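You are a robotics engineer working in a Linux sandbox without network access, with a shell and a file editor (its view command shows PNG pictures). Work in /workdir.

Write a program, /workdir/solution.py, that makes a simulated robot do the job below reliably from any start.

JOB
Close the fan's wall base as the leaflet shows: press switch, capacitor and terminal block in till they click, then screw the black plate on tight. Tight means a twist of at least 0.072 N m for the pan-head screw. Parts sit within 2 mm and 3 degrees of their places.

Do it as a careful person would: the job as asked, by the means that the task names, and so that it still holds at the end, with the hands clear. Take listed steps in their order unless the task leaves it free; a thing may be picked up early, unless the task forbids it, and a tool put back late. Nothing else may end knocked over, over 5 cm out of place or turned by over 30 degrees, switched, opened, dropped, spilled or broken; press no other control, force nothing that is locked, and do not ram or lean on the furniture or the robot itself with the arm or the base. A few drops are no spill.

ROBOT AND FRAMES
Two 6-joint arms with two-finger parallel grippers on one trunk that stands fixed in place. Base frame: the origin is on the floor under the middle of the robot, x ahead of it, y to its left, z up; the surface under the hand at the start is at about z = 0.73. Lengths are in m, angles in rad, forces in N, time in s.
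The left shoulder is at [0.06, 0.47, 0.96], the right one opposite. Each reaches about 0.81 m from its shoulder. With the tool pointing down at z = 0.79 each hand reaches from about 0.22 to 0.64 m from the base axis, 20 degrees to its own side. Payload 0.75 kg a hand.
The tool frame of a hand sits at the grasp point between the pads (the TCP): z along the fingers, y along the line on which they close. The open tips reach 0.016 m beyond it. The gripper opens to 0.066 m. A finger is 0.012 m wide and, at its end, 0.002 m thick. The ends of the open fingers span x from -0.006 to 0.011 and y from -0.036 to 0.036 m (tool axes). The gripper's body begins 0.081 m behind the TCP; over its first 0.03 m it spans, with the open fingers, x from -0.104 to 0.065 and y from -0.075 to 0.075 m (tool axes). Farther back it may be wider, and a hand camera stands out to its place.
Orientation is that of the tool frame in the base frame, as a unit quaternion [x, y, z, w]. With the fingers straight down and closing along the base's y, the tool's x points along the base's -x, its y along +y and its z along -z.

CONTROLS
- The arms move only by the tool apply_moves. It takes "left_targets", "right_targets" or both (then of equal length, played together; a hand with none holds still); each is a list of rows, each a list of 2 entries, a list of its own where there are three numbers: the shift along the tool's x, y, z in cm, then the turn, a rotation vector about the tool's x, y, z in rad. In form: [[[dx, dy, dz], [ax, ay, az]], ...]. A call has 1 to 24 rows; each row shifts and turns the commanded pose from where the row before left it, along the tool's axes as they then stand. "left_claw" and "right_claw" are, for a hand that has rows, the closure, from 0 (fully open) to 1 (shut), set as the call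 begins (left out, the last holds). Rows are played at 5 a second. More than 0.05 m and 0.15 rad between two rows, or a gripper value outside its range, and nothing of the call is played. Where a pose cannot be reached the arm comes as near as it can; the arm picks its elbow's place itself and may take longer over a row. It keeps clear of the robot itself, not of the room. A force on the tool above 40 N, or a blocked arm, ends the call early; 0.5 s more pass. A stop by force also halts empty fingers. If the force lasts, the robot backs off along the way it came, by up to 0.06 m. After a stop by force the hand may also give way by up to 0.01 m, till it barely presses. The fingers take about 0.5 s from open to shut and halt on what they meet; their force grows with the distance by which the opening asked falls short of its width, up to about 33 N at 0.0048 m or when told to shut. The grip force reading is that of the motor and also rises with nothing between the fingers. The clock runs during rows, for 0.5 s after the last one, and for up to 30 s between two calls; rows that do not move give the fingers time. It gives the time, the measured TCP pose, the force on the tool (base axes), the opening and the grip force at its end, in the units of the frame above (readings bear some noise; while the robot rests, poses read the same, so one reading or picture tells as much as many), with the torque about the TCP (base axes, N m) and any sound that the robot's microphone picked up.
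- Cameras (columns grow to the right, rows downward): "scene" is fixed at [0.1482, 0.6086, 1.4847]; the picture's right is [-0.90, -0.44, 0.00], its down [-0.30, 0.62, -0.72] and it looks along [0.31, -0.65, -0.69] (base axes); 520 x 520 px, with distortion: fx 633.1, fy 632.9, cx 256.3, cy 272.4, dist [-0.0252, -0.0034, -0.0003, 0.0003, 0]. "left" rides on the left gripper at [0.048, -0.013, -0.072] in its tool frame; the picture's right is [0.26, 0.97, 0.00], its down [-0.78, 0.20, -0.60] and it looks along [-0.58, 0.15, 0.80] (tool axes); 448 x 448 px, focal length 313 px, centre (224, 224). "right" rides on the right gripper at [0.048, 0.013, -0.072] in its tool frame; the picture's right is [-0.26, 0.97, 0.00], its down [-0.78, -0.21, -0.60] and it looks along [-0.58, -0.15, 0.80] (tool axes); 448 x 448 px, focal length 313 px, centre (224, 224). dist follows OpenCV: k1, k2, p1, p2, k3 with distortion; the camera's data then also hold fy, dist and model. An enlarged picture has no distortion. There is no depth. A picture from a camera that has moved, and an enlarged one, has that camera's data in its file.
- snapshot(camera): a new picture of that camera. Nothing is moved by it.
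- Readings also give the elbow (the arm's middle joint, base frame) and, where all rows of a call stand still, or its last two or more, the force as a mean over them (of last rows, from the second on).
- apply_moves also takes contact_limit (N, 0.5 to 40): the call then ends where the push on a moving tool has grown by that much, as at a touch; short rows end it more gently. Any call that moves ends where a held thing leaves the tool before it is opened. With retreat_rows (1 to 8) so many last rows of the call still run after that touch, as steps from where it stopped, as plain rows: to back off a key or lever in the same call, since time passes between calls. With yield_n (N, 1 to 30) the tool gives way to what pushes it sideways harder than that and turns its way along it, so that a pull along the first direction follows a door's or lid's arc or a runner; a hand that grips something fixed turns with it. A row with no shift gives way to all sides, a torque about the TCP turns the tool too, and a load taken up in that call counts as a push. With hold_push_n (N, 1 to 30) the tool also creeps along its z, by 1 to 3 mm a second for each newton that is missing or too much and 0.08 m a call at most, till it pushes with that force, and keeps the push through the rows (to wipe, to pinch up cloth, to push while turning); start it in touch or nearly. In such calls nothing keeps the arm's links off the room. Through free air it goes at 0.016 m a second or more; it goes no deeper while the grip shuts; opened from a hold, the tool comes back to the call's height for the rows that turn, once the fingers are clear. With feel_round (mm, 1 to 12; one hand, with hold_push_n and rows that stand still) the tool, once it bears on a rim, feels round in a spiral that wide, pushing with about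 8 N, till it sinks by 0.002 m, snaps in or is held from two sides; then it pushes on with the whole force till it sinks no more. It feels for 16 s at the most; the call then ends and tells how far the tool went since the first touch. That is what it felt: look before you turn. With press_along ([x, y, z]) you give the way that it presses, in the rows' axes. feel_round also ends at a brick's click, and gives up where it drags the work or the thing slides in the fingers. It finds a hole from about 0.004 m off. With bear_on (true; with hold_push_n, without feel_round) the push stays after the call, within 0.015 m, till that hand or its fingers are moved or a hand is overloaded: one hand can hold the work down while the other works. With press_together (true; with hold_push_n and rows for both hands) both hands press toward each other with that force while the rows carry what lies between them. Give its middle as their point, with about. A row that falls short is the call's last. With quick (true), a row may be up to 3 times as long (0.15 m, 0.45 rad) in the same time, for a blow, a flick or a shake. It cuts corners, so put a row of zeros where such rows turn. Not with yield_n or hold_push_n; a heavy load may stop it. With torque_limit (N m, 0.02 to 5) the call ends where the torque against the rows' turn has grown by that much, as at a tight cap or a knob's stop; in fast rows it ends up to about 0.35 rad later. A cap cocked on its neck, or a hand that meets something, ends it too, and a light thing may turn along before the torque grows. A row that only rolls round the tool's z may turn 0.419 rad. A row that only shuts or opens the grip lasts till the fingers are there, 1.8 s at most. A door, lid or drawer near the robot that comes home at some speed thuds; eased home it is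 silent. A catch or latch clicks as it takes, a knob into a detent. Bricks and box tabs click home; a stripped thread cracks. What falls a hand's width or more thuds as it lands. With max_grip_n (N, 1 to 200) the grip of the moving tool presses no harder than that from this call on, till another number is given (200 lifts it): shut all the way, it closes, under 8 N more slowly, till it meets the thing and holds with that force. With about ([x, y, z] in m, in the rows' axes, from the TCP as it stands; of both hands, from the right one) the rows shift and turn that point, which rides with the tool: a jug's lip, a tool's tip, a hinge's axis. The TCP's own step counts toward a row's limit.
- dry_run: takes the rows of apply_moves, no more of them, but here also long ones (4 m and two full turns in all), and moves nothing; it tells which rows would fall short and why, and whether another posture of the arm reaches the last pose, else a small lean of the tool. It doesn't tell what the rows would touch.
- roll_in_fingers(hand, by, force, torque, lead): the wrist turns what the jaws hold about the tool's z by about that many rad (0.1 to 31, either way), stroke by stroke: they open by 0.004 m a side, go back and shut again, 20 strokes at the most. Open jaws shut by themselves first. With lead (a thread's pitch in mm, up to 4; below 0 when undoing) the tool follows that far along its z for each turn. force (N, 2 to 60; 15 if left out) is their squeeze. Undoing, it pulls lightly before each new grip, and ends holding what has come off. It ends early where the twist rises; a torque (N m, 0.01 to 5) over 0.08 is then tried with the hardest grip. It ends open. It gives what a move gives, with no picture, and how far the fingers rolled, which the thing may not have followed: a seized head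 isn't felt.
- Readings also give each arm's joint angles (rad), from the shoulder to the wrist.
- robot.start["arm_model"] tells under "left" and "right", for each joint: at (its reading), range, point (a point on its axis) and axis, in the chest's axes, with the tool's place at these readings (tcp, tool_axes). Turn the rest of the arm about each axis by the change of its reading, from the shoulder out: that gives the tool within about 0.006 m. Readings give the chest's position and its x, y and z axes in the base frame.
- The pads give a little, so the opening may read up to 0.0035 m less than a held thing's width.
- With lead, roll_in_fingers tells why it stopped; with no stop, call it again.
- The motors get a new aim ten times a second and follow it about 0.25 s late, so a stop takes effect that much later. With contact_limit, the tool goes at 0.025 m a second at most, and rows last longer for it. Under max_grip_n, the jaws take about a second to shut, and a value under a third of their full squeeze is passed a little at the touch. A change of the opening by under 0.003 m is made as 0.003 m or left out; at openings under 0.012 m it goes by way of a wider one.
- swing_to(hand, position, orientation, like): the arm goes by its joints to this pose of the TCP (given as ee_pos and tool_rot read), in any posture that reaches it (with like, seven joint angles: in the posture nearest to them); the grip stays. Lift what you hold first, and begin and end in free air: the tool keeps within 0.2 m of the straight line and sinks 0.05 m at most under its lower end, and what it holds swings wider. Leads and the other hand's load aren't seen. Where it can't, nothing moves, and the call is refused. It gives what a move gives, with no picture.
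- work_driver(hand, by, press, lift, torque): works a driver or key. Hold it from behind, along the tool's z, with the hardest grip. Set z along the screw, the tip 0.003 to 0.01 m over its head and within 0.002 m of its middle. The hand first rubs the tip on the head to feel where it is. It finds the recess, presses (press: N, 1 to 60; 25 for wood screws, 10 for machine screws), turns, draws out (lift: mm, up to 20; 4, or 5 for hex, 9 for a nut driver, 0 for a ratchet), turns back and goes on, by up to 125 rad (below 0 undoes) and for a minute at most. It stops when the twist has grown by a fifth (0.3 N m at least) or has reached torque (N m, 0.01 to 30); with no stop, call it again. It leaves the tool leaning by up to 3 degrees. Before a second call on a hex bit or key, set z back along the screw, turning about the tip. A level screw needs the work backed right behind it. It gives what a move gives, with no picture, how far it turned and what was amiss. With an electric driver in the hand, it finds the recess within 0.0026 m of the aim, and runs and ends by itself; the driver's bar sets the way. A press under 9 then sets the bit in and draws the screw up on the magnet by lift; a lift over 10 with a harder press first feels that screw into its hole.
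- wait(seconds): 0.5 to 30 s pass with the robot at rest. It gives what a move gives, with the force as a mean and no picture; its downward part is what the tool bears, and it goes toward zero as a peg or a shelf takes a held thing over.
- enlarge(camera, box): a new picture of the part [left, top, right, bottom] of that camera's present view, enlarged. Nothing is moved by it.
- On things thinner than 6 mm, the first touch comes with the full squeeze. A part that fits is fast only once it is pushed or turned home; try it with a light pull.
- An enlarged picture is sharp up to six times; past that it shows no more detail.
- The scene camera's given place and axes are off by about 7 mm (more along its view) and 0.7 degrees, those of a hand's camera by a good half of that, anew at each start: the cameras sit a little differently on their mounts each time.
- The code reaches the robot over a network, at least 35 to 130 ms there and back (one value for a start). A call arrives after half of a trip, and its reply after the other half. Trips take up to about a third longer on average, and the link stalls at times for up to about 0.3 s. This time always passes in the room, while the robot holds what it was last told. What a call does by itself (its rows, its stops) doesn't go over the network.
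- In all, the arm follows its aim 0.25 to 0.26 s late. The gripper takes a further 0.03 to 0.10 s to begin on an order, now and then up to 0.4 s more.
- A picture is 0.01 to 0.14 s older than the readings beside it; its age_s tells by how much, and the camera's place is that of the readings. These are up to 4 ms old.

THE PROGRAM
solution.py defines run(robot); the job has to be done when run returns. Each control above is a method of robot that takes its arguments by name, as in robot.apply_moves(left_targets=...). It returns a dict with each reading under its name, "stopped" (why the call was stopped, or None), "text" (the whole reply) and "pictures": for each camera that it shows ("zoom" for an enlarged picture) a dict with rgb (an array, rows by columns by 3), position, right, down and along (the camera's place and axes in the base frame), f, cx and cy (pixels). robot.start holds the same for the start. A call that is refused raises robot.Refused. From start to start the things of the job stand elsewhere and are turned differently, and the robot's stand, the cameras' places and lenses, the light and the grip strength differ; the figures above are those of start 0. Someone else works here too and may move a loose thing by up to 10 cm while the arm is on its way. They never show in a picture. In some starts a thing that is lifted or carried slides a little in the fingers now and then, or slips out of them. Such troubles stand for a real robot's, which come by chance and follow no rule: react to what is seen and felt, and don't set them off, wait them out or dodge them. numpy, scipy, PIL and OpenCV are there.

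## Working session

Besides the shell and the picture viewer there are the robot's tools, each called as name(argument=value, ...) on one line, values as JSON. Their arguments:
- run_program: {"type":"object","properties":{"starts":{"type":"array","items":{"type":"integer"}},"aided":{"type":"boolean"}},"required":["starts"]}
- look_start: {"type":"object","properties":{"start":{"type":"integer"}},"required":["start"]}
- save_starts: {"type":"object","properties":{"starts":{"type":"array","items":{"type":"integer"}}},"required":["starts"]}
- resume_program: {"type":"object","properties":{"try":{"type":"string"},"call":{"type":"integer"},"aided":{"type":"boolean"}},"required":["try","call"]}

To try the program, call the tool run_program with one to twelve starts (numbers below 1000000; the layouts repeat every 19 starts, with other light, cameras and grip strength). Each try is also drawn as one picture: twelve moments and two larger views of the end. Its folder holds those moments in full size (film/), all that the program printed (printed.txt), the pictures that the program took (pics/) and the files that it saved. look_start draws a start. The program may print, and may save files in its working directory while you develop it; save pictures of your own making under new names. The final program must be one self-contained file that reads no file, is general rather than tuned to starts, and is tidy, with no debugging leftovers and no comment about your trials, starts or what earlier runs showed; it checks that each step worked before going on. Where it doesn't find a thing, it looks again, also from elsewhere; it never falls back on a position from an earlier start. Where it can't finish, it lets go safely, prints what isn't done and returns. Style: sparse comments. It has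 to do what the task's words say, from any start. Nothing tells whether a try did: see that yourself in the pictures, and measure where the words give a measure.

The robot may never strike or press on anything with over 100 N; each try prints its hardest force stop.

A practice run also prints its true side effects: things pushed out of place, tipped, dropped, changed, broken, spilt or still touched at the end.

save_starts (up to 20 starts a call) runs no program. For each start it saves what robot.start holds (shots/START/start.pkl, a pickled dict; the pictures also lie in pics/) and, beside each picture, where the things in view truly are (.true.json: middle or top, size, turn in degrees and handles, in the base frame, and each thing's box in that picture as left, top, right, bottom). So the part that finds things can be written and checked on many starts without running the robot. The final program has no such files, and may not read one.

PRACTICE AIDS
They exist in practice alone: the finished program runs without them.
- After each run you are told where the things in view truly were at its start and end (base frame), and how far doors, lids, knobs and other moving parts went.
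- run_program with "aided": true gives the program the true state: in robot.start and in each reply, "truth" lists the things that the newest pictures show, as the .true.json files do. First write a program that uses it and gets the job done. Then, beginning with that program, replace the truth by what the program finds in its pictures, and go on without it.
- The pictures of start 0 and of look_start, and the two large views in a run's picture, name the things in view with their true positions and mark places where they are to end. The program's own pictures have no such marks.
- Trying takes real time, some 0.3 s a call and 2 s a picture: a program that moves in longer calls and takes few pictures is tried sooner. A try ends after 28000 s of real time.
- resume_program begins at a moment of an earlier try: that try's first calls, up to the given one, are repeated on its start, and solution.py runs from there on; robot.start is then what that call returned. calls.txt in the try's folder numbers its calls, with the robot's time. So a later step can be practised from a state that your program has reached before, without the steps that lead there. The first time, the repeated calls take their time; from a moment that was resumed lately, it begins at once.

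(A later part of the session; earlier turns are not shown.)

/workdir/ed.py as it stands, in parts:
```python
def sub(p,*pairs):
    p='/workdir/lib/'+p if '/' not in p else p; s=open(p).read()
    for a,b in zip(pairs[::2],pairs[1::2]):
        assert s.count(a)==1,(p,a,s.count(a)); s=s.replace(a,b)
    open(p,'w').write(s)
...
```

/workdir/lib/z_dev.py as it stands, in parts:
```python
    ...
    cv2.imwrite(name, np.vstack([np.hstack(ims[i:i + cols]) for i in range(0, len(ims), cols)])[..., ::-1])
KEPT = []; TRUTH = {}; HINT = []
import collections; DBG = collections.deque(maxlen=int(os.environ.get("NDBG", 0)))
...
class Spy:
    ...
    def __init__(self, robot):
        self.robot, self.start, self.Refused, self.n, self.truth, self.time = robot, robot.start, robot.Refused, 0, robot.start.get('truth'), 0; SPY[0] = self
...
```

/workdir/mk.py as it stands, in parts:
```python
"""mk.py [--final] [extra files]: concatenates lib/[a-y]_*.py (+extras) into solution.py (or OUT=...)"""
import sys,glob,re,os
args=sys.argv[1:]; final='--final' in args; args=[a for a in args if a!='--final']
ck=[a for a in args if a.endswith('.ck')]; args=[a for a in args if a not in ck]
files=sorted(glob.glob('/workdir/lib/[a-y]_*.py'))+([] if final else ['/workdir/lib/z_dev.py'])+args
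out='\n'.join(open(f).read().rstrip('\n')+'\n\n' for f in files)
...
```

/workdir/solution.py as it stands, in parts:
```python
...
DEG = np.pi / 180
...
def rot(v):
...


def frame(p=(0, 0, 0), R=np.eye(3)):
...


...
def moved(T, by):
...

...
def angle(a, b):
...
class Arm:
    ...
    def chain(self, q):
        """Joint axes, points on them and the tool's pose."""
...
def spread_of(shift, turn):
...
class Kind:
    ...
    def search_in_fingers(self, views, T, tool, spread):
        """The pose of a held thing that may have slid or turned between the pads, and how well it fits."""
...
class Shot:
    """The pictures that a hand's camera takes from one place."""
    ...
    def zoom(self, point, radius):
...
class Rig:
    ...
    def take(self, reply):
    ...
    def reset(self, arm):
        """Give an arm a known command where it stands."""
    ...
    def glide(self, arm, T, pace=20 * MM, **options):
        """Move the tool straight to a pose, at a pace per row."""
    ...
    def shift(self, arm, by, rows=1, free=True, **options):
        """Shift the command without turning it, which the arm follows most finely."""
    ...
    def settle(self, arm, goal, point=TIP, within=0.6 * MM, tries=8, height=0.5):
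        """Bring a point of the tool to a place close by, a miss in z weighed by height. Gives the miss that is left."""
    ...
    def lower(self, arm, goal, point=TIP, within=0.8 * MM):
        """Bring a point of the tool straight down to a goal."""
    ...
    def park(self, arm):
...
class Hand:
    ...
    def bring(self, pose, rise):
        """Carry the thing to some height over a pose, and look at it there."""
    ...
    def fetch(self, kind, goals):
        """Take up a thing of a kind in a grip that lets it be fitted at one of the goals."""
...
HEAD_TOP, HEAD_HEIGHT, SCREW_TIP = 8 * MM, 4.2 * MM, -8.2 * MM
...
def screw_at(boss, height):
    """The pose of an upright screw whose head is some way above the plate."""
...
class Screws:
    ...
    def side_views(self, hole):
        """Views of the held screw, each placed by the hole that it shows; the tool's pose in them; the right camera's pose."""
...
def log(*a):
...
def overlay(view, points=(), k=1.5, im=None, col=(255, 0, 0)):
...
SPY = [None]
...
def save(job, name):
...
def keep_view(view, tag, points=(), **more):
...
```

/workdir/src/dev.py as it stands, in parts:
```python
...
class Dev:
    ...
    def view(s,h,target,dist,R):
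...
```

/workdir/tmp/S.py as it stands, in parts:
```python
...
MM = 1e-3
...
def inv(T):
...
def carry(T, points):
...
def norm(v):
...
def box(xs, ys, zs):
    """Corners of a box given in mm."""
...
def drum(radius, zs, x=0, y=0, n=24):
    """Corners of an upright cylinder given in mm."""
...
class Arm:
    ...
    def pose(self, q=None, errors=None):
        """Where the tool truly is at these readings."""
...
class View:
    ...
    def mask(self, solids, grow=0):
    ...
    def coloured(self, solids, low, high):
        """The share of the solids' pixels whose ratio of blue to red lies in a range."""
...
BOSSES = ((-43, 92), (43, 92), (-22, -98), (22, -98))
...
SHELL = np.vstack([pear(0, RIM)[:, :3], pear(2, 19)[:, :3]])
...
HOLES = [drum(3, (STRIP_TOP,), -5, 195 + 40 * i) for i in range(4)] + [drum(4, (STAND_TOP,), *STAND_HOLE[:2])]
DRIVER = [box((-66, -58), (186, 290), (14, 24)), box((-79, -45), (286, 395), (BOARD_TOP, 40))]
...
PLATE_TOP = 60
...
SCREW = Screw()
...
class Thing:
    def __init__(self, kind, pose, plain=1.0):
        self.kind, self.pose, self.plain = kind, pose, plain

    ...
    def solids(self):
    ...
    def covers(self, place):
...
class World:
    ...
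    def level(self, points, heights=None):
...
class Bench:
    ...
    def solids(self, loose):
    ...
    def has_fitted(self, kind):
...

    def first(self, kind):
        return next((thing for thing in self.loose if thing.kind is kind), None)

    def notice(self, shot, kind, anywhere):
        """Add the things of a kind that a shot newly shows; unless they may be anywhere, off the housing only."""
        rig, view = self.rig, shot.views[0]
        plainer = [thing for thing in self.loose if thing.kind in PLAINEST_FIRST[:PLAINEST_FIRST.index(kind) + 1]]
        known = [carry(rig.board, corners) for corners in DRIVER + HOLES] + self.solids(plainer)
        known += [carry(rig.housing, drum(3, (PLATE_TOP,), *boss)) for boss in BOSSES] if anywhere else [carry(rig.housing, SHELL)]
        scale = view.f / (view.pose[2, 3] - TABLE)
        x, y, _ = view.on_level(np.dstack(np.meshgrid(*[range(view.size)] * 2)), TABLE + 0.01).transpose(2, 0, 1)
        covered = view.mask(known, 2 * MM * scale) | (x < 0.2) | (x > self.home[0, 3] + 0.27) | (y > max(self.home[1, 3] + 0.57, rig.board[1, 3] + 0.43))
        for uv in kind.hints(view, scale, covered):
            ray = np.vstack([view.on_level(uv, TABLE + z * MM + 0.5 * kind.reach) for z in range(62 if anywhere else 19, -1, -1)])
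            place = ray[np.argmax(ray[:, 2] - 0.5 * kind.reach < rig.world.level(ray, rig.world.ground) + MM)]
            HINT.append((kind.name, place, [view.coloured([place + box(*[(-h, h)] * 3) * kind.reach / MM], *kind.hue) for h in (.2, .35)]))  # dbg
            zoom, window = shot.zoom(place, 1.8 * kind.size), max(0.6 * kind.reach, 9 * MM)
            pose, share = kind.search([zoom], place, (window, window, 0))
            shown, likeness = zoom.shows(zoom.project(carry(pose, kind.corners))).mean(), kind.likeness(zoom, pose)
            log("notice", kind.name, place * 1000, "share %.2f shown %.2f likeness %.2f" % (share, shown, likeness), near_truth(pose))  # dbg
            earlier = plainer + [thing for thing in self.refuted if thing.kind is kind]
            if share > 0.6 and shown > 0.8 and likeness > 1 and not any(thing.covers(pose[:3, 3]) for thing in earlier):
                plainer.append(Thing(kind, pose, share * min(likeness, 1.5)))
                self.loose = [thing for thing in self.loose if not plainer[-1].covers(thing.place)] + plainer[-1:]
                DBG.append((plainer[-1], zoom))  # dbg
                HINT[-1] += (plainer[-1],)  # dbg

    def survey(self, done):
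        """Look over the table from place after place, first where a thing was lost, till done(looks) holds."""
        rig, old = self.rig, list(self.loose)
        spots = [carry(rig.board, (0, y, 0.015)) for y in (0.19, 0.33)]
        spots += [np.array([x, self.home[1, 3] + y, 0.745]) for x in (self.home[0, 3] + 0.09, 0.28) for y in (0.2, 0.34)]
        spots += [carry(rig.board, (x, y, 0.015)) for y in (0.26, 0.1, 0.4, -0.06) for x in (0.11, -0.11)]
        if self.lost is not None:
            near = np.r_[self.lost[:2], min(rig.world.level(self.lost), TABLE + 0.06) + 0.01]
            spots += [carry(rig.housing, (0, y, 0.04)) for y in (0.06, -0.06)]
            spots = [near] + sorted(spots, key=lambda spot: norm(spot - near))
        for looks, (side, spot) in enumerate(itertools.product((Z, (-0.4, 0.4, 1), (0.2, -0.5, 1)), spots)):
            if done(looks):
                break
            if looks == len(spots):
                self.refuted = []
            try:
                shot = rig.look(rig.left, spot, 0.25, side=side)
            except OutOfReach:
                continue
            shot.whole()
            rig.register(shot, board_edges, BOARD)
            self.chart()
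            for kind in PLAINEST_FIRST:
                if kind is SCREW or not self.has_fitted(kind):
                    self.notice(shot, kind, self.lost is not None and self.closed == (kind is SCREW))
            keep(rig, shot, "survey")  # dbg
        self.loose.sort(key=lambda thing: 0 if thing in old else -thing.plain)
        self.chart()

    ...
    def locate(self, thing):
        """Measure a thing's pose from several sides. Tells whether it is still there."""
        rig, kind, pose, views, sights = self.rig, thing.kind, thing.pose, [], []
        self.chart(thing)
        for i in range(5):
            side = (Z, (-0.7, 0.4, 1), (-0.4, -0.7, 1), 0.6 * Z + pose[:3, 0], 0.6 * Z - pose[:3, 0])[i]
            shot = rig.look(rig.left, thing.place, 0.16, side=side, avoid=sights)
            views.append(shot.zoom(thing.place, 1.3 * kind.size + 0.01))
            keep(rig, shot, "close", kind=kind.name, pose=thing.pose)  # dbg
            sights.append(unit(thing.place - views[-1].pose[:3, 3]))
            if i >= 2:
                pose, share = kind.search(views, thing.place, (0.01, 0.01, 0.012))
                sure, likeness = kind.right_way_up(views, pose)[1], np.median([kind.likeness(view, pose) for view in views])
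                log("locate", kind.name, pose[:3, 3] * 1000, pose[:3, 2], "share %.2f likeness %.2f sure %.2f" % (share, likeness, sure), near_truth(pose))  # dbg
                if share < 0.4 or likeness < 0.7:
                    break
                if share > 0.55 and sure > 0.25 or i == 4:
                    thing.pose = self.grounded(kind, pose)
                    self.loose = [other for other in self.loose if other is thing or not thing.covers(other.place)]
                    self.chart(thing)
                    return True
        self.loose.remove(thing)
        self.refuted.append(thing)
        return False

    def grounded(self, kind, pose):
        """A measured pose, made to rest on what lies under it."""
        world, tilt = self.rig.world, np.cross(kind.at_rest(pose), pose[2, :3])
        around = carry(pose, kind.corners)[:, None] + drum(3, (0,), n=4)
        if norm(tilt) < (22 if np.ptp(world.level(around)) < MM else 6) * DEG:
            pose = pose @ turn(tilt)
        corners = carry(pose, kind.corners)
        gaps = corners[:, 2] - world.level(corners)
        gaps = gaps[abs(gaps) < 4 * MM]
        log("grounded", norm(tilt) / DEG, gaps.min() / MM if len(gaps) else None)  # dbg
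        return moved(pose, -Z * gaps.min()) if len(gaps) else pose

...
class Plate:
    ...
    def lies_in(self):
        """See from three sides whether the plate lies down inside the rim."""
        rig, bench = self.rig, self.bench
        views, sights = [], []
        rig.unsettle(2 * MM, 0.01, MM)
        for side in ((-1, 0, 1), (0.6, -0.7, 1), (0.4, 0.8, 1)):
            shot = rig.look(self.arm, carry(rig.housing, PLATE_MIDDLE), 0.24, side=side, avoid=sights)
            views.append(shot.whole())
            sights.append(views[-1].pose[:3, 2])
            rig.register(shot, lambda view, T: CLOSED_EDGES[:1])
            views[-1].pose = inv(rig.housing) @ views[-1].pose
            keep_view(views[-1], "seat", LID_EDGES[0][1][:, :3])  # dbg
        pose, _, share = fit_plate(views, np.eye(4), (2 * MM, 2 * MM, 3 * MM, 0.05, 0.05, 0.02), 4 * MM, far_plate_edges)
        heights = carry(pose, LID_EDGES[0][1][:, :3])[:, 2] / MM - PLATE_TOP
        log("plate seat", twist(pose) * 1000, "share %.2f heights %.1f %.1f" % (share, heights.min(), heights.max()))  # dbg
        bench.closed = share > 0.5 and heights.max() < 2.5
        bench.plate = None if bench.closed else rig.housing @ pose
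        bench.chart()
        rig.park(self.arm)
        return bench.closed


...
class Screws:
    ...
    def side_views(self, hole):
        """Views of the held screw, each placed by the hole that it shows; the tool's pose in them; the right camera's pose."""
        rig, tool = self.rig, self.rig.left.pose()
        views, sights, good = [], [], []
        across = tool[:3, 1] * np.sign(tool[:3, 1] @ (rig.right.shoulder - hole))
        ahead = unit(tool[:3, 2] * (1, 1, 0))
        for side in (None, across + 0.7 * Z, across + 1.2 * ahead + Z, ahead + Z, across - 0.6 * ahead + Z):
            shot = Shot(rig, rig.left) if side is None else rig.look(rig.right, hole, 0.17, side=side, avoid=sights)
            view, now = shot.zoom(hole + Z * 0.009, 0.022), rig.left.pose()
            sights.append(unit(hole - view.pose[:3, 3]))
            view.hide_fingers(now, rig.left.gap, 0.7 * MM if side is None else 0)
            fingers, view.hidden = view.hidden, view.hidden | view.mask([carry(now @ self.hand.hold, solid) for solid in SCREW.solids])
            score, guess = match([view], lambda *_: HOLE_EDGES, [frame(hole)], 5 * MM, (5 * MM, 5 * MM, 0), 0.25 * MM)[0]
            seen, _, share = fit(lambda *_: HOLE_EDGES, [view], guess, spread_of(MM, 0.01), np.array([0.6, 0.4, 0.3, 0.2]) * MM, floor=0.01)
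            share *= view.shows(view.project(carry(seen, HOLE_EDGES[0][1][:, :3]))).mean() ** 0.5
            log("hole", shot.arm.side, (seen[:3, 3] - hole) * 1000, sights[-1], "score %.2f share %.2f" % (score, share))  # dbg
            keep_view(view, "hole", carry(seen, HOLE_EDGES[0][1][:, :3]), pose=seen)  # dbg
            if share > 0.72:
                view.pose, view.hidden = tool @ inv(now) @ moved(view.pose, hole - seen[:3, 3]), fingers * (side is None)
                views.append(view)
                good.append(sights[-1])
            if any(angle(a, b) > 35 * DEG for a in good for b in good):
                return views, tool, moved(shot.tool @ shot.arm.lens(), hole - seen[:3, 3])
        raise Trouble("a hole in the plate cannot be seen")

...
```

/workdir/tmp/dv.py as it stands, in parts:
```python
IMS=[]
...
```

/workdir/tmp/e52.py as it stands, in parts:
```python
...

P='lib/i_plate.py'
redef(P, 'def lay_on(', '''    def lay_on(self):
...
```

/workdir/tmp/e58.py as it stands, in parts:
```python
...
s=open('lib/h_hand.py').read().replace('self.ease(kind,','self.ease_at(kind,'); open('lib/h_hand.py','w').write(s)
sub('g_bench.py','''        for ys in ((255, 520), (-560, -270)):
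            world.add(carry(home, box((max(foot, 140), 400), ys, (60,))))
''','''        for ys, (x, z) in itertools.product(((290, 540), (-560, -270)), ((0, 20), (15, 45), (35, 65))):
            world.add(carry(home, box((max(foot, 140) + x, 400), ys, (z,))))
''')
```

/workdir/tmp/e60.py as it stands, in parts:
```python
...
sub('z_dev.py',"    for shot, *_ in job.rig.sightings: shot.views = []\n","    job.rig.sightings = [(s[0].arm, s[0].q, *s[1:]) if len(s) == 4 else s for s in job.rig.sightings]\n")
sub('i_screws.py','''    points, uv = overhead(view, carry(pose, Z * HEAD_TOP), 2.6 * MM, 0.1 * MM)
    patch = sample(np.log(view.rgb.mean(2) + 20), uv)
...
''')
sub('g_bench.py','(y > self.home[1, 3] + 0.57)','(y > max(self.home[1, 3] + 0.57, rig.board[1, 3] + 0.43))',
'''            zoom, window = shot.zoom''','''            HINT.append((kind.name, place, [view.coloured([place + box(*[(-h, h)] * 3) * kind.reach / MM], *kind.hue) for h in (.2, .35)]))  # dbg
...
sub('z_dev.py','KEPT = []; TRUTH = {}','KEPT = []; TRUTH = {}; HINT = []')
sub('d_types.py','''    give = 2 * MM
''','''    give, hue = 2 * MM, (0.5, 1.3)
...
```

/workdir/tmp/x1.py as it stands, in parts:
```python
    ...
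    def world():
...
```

```bash
cd /workdir; cat > tmp/e61.py <<'EOF'
from ed import *
sub('g_bench.py',
'''            HINT.append((kind.name, place, [view.coloured([place + box(*[(-h, h)] * 3) * kind.reach / MM], *kind.hue) for h in (.2, .35)]))  # dbg
''','''            if view.coloured([place + box(*[(-0.35, 0.35)] * 3) * kind.reach / MM], *kind.hue) < 0.25:
                continue
''',
'''                HINT[-1] += (plainer[-1],)  # dbg
''','',
'''            if share > 0.6 and shown > 0.8 and likeness > 1 and not any(thing.covers(pose[:3, 3]) for thing in earlier):
''','''            known = self.is_fastened(pose[:3, 3]) or any(thing.covers(pose[:3, 3]) for thing in earlier)
            if share > 0.6 and shown > 0.8 and likeness > 1 and not known:
''',
'''        known = [carry(rig.board, corners) for corners in DRIVER + HOLES] + self.solids(plainer)
        known += [carry(rig.housing, drum(3, (PLATE_TOP,), *boss)) for boss in BOSSES] if anywhere else [carry(rig.housing, SHELL)]
''','''        solids = [carry(rig.board, corners) for corners in DRIVER + HOLES] + self.solids(plainer)
        solids += [carry(rig.housing, drum(3, (PLATE_TOP,), *boss)) for boss in BOSSES] if anywhere else [carry(rig.housing, SHELL)]
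''','view.mask(known, 2 * MM * scale)','view.mask(solids, 2 * MM * scale)',
'''    def first(self, kind):''','''    def is_fastened(self, place):
        """Whether a place lies over a screw that is already in."""
        place = carry(inv(self.rig.housing), place)
        return place[2] > 0.05 and any(norm((thing.place - place)[:2]) < 7 * MM for thing in self.fitted if thing.kind is SCREW)

    def first(self, kind):''',
'''                if kind is SCREW or not self.has_fitted(kind):
''','''                if kind is SCREW or not any(thing.kind is kind and thing.plain > 1.25 for thing in self.loose + self.fitted):
''',
'''                if share < 0.4 or likeness < 0.7:''','''                if share < 0.4 or likeness < 0.7 or self.is_fastened(pose[:3, 3]):''',
'''np.ptp(world.level(around)) < MM''','''np.ptp(world.level(around, world.ground)) < MM''',
'''gaps = corners[:, 2] - world.level(corners)''','''gaps = corners[:, 2] - world.level(corners, world.ground)''')
sub('d_types.py','def __init__(self, kind, pose, plain=1.0):','def __init__(self, kind, pose, plain=np.inf):')
sub('z_dev.py','; HINT = []','')
sub('i_plate.py','heights.max() < 2.5','heights.max() < 4.6')
sub('i_screws.py','            if share > 0.72:\n','            if score + share > 0.88 and share > 0.4:\n')
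EOF
PYTHONPATH=. python tmp/e61.py && OUT=tmp/S.py python mk.py && python chk.py tmp/S.py; grep -n "Thing(" lib/*.py | cut -c1-140
```

```text
lib/g_bench.py:114:                plainer.append(Thing(kind, pose, share * min(likeness, 1.5)))
lib/i_screws.py:225:        self.bench.fitted.append(Thing(SCREW, screw_at(boss, 0)))
lib/j_job.py:166:                self.bench.fitted.append(Thing(kind, kind.seat))
```

```bash
cd /workdir
cat > tmp/x20.py <<'EOF'
def feel(rig, arm, mm, push, rows=6):
    down = arm.chain(arm.command)[2][:3, :3].T @ -Z
    t0 = SPY[0].time
    r = rig.take(rig.robot.apply_moves(**{arm.side + "_targets": [[[0, 0, 0], [0, 0, 0]]] * rows}, hold_push_n=push, feel_round=mm, press_along=down.round(4).tolist()))
    log('   feel took %.1f' % (SPY[0].time - t0), r[arm.side + '_contact_force'])
    return r
def main(robot, job, rig):
    hand, arm, sc = job.hand, rig.left, job.screws
    rig.park(rig.right)
    goal = hand.fetch(SCREW, lambda: [rig.housing @ screw_at(BOSSES[0], 6 * MM) @ spin for spin in SCREW.spins])
    save(job, 'held')
    hole = carry(rig.housing, np.array([*BOSSES[0], PLATE_TOP]) * MM)
    hand.bring(goal, 19 * MM)
    offset = np.zeros(3)
    for d, mm, push in (((0, 0), 3, 5), ((2, 0), 3, 5), ((0, 2), 3, 5), ((-2, -1), 4, 3), ((1, -2), 4, 8)):
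        for _ in range(3):
            rig.settle(arm, hole + offset + Z * 11 * MM, carry(hand.hold, Z * SCREW_TIP), 1.5 * MM, 2)
            views, tool, camera = sc.side_views(hole)
            seen, share = SCREW.search_in_fingers(views, moved(tool @ hand.hold, -offset), tool, spread_of(2 * MM, 0.12))
            [keep_view(view, "side", carry(seen, SCREW.corners), pose=seen) for view in views]
            log("side", (carry(seen, Z * SCREW_TIP) - hole) * 1000, "believed", (carry(tool @ hand.hold, Z * SCREW_TIP) - offset - hole) * 1000, seen[:3, 2], "share %.2f" % share)
            offset = carry(tool @ hand.hold, Z * 5 * MM) - carry(seen, Z * 5 * MM)
            hand.hold = inv(tool) @ moved(seen, offset)
            if angle(seen[:3, 2], Z) < 8 * DEG: break
            upright = frame(goal[:3, 3], rot(np.cross(seen[:3, 2], Z)) @ seen[:3, :3])
            rig.glide(arm, moved(upright, offset + Z * 19 * MM) @ inv(hand.hold), pace=5 * MM, rest=1)
        tip = carry(hand.hold, Z * SCREW_TIP)
        at = lambda: (carry(arm.pose(), tip) - hole - offset) * 1000
        rig.lower(arm, hole + offset + np.r_[d, 1.5] * MM, tip, 0.5 * MM)
        log('TRY', d, mm, push, 'at', at())
        for k in range(2):
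            feel(rig, arm, mm, push)
            log('   now', at()); s = Shot(rig, rig.right); im = overlay(s.zoom(hole + Z * .008, .022), k=.8); IMS.append((255*(im/255.)**.7).astype(np.uint8))
            if at()[2] < -5.5: break
        rig.shift(arm, Z * 0.006, 3, free=False); log('   lifted', at())
        rig.shift(arm, Z * 0.02, 6, free=False); log('   lifted', at())
        rig.reset(arm)
EOF
python mk.py tmp/dv.py tmp/x20.py runs/054_start1/s07.ck && python chk.py solution.py
```

```text
(no output)
```

resume_program(try="054_start1", call=526, aided=true)

```text
start 1: the program ran to its end; ended at 1158 s after 119 calls; force stops 0; side effects: wb screw1 is still touched; picture: runs/055_start1/film.png
truly, at the start (base frame, m): black hanger plate middle [0.4, -0.345, 0.748], turned 130.0 degrees; rotary switch block middle [0.531, 0.114, 0.756], turned 178.0 degrees; plug-in capacitor middle [0.477, 0.317, 0.746], turned 98.0 degrees; terminal block middle [0.358, 0.087, 0.744], turned -63.0 degrees; pan-head screw middle [0.564, 0.213, 0.738], turned 8.0 degrees; pan-head screw middle [0.561, 0.185, 0.733], turned 155.0 degrees; pan-head screw middle [0.485, 0.145, 0.742], turned 144.0 degrees; pan-head screw middle [0.494, 0.258, 0.742], turned 90.0 degrees; green screwdriver middle [0.401, 0.247, 0.754], turned -90.0 degrees; open base housing middle [0.463, -0.054, 0.769], turned -90.0 degrees; cradle board middle [0.463, -0.058, 0.749], turned -90.0 degrees; blue shorts middle [0.702, 0.333, 0.763], its own corners (two of the hem, then the upper outer ends) [[0.754, 0.324, 0.731], [0.749, 0.441, 0.731], [0.641, 0.456, 0.733], [0.614, 0.306, 0.733]], the middle of its top edge [0.685, 0.411, 0.731], 18% lying open
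truly, at the end (base frame, m): black hanger plate middle [0.394, 0.048, 0.796], turned -93.0 degrees; plug-in capacitor middle [0.394, 0.054, 0.772], turned 89.0 degrees; terminal block middle [0.391, 0.0, 0.771], turned 87.0 degrees; pan-head screw middle [0.562, 0.209, 0.733], turned -100.0 degrees; pan-head screw middle [0.36, 0.136, 0.816], turned 103.0 degrees; pan-head screw middle [0.425, 0.233, 0.742], turned 140.0 degrees; pan-head screw middle [0.441, 0.346, 0.742], turned 87.0 degrees; open base housing middle [0.393, 0.037, 0.769], turned -93.0 degrees; cradle board middle [0.393, 0.032, 0.749], turned -93.0 degrees; green screwdriver middle [0.347, 0.339, 0.754], turned -93.0 degrees; blue shorts middle [0.702, 0.333, 0.763], its own corners (two of the hem, then the upper outer ends) [[0.754, 0.324, 0.731], [0.749, 0.441, 0.731], [0.641, 0.456, 0.733], [0.614, 0.306, 0.733]], the middle of its top edge [0.685, 0.411, 0.731], 18% lying open; wall base leaflet middle [0.709, -0.098, 0.863], turned -96.0 degrees
```

```bash
cd /workdir; grep -av "^register\|^settle\|^hole" runs/055_start1/out.txt | cut -c1-330
```

```text
locate screw [564.15 180.95 733.49] [ 0.21 -0.96  0.21] share 0.69 likeness 1.20 sure inf <screw 5mm tilt 78>
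grounded 0.043 -0.309
plan screw direct -1.00 chosen 0.48 here 0.97 last 1.00 lean 37 [0.48 0.3  0.74 1.36 0.   0.  ]
pregrasp [ 0.52  0.45 -0.4 ] share 0.77
grip 7.8 of 9.0 [-2.08 -4.38  1.56]
hold doubtful 0.31
hold [-0.32  9.02  1.03] [ 0.32 -0.1   9.05] share 1.00 gap 7.8
hold [-0.23 -3.64  0.99] [ 0.09 -0.07 -0.79] share 0.91 gap 7.8
bring slack 0.53 ends 8.7 rest 22.0
locate screw [480.03 302.39 743.17] [-0.01 -0.98  0.19] share 0.61 likeness 1.41 sure inf <screw 5mm tilt 78>
grounded 1.019 0.37
plan screw direct 0.96 chosen 0.96 here 1.00 last 1.00 lean 38 None
pregrasp [-0.73 -1.56  0.38] share 0.88
grip 7.8 of 9.0 [ 0.67 -0.93  0.26]
hold doubtful 0.50
hold [0.11 9.59 0.22] [ 2.43 -1.05 -2.38] share 0.94 gap 7.8
checkpoint held call 54 time 999.0
hold [-0.16 -1.7  -0.06] [-0.9  -0.07  0.97] share 0.88 gap 7.8
bring slack 0.36 ends 2.1 rest 26.5
side [-2.11  2.89  6.08] believed [ 0.08  1.19 10.53] [ 0.03 -0.17  0.99] share 0.65
side [ 1.43 -0.96 10.77] believed [ 0.92 -0.32 10.55] [-0.05 -0.    1.  ] share 0.59
TRY (0, 0) 3 5 at [ 0.12 -0.06  1.61]
  [85 apply_moves t=1082] the left tool went since the first touch: [0.0006, 0.0022, -0.0046]
   feel took 17.7 [-0.3, 4.4, 10.6]
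   now [ 1.5   1.08 -8.81]
   lifted [ 1.25  1.13 -8.77]
   lifted [-1.15  3.54  4.49]
side [ 1.18 -2.21 11.23] believed [ 0.05  1.05 10.18] [-0.02 -0.02  1.  ] share 0.60
TRY (2, 0) 3 5 at [2.12 0.19 0.98]
  [102 apply_moves t=1123] the left tool went since the first touch: [-0.003, 0.0014, -0.0048]
   feel took 17.7 [4.0, 1.2, 8.9]
   now [-0.47  0.67 -9.08]
   lifted [-1.29  0.74 -8.95]
   lifted [-7.04  3.83  2.54]
Traceback (most recent call last):
  File "solution.py", line 2427, in run
    try: main(robot,job,job.rig)
         ~~~~^^^^^^^^^^^^^^^^^^^
  File "solution.py", line 2452, in main
    views, tool, camera = sc.side_views(hole)
                          ~~~~~~~~~~~~~^^^^^^
  File "solution.py", line 1926, in side_views
    raise Trouble("a hole in the plate cannot be seen")
<run_path>.Trouble: a hole in the plate cannot be seen

end 119 1157.5
```

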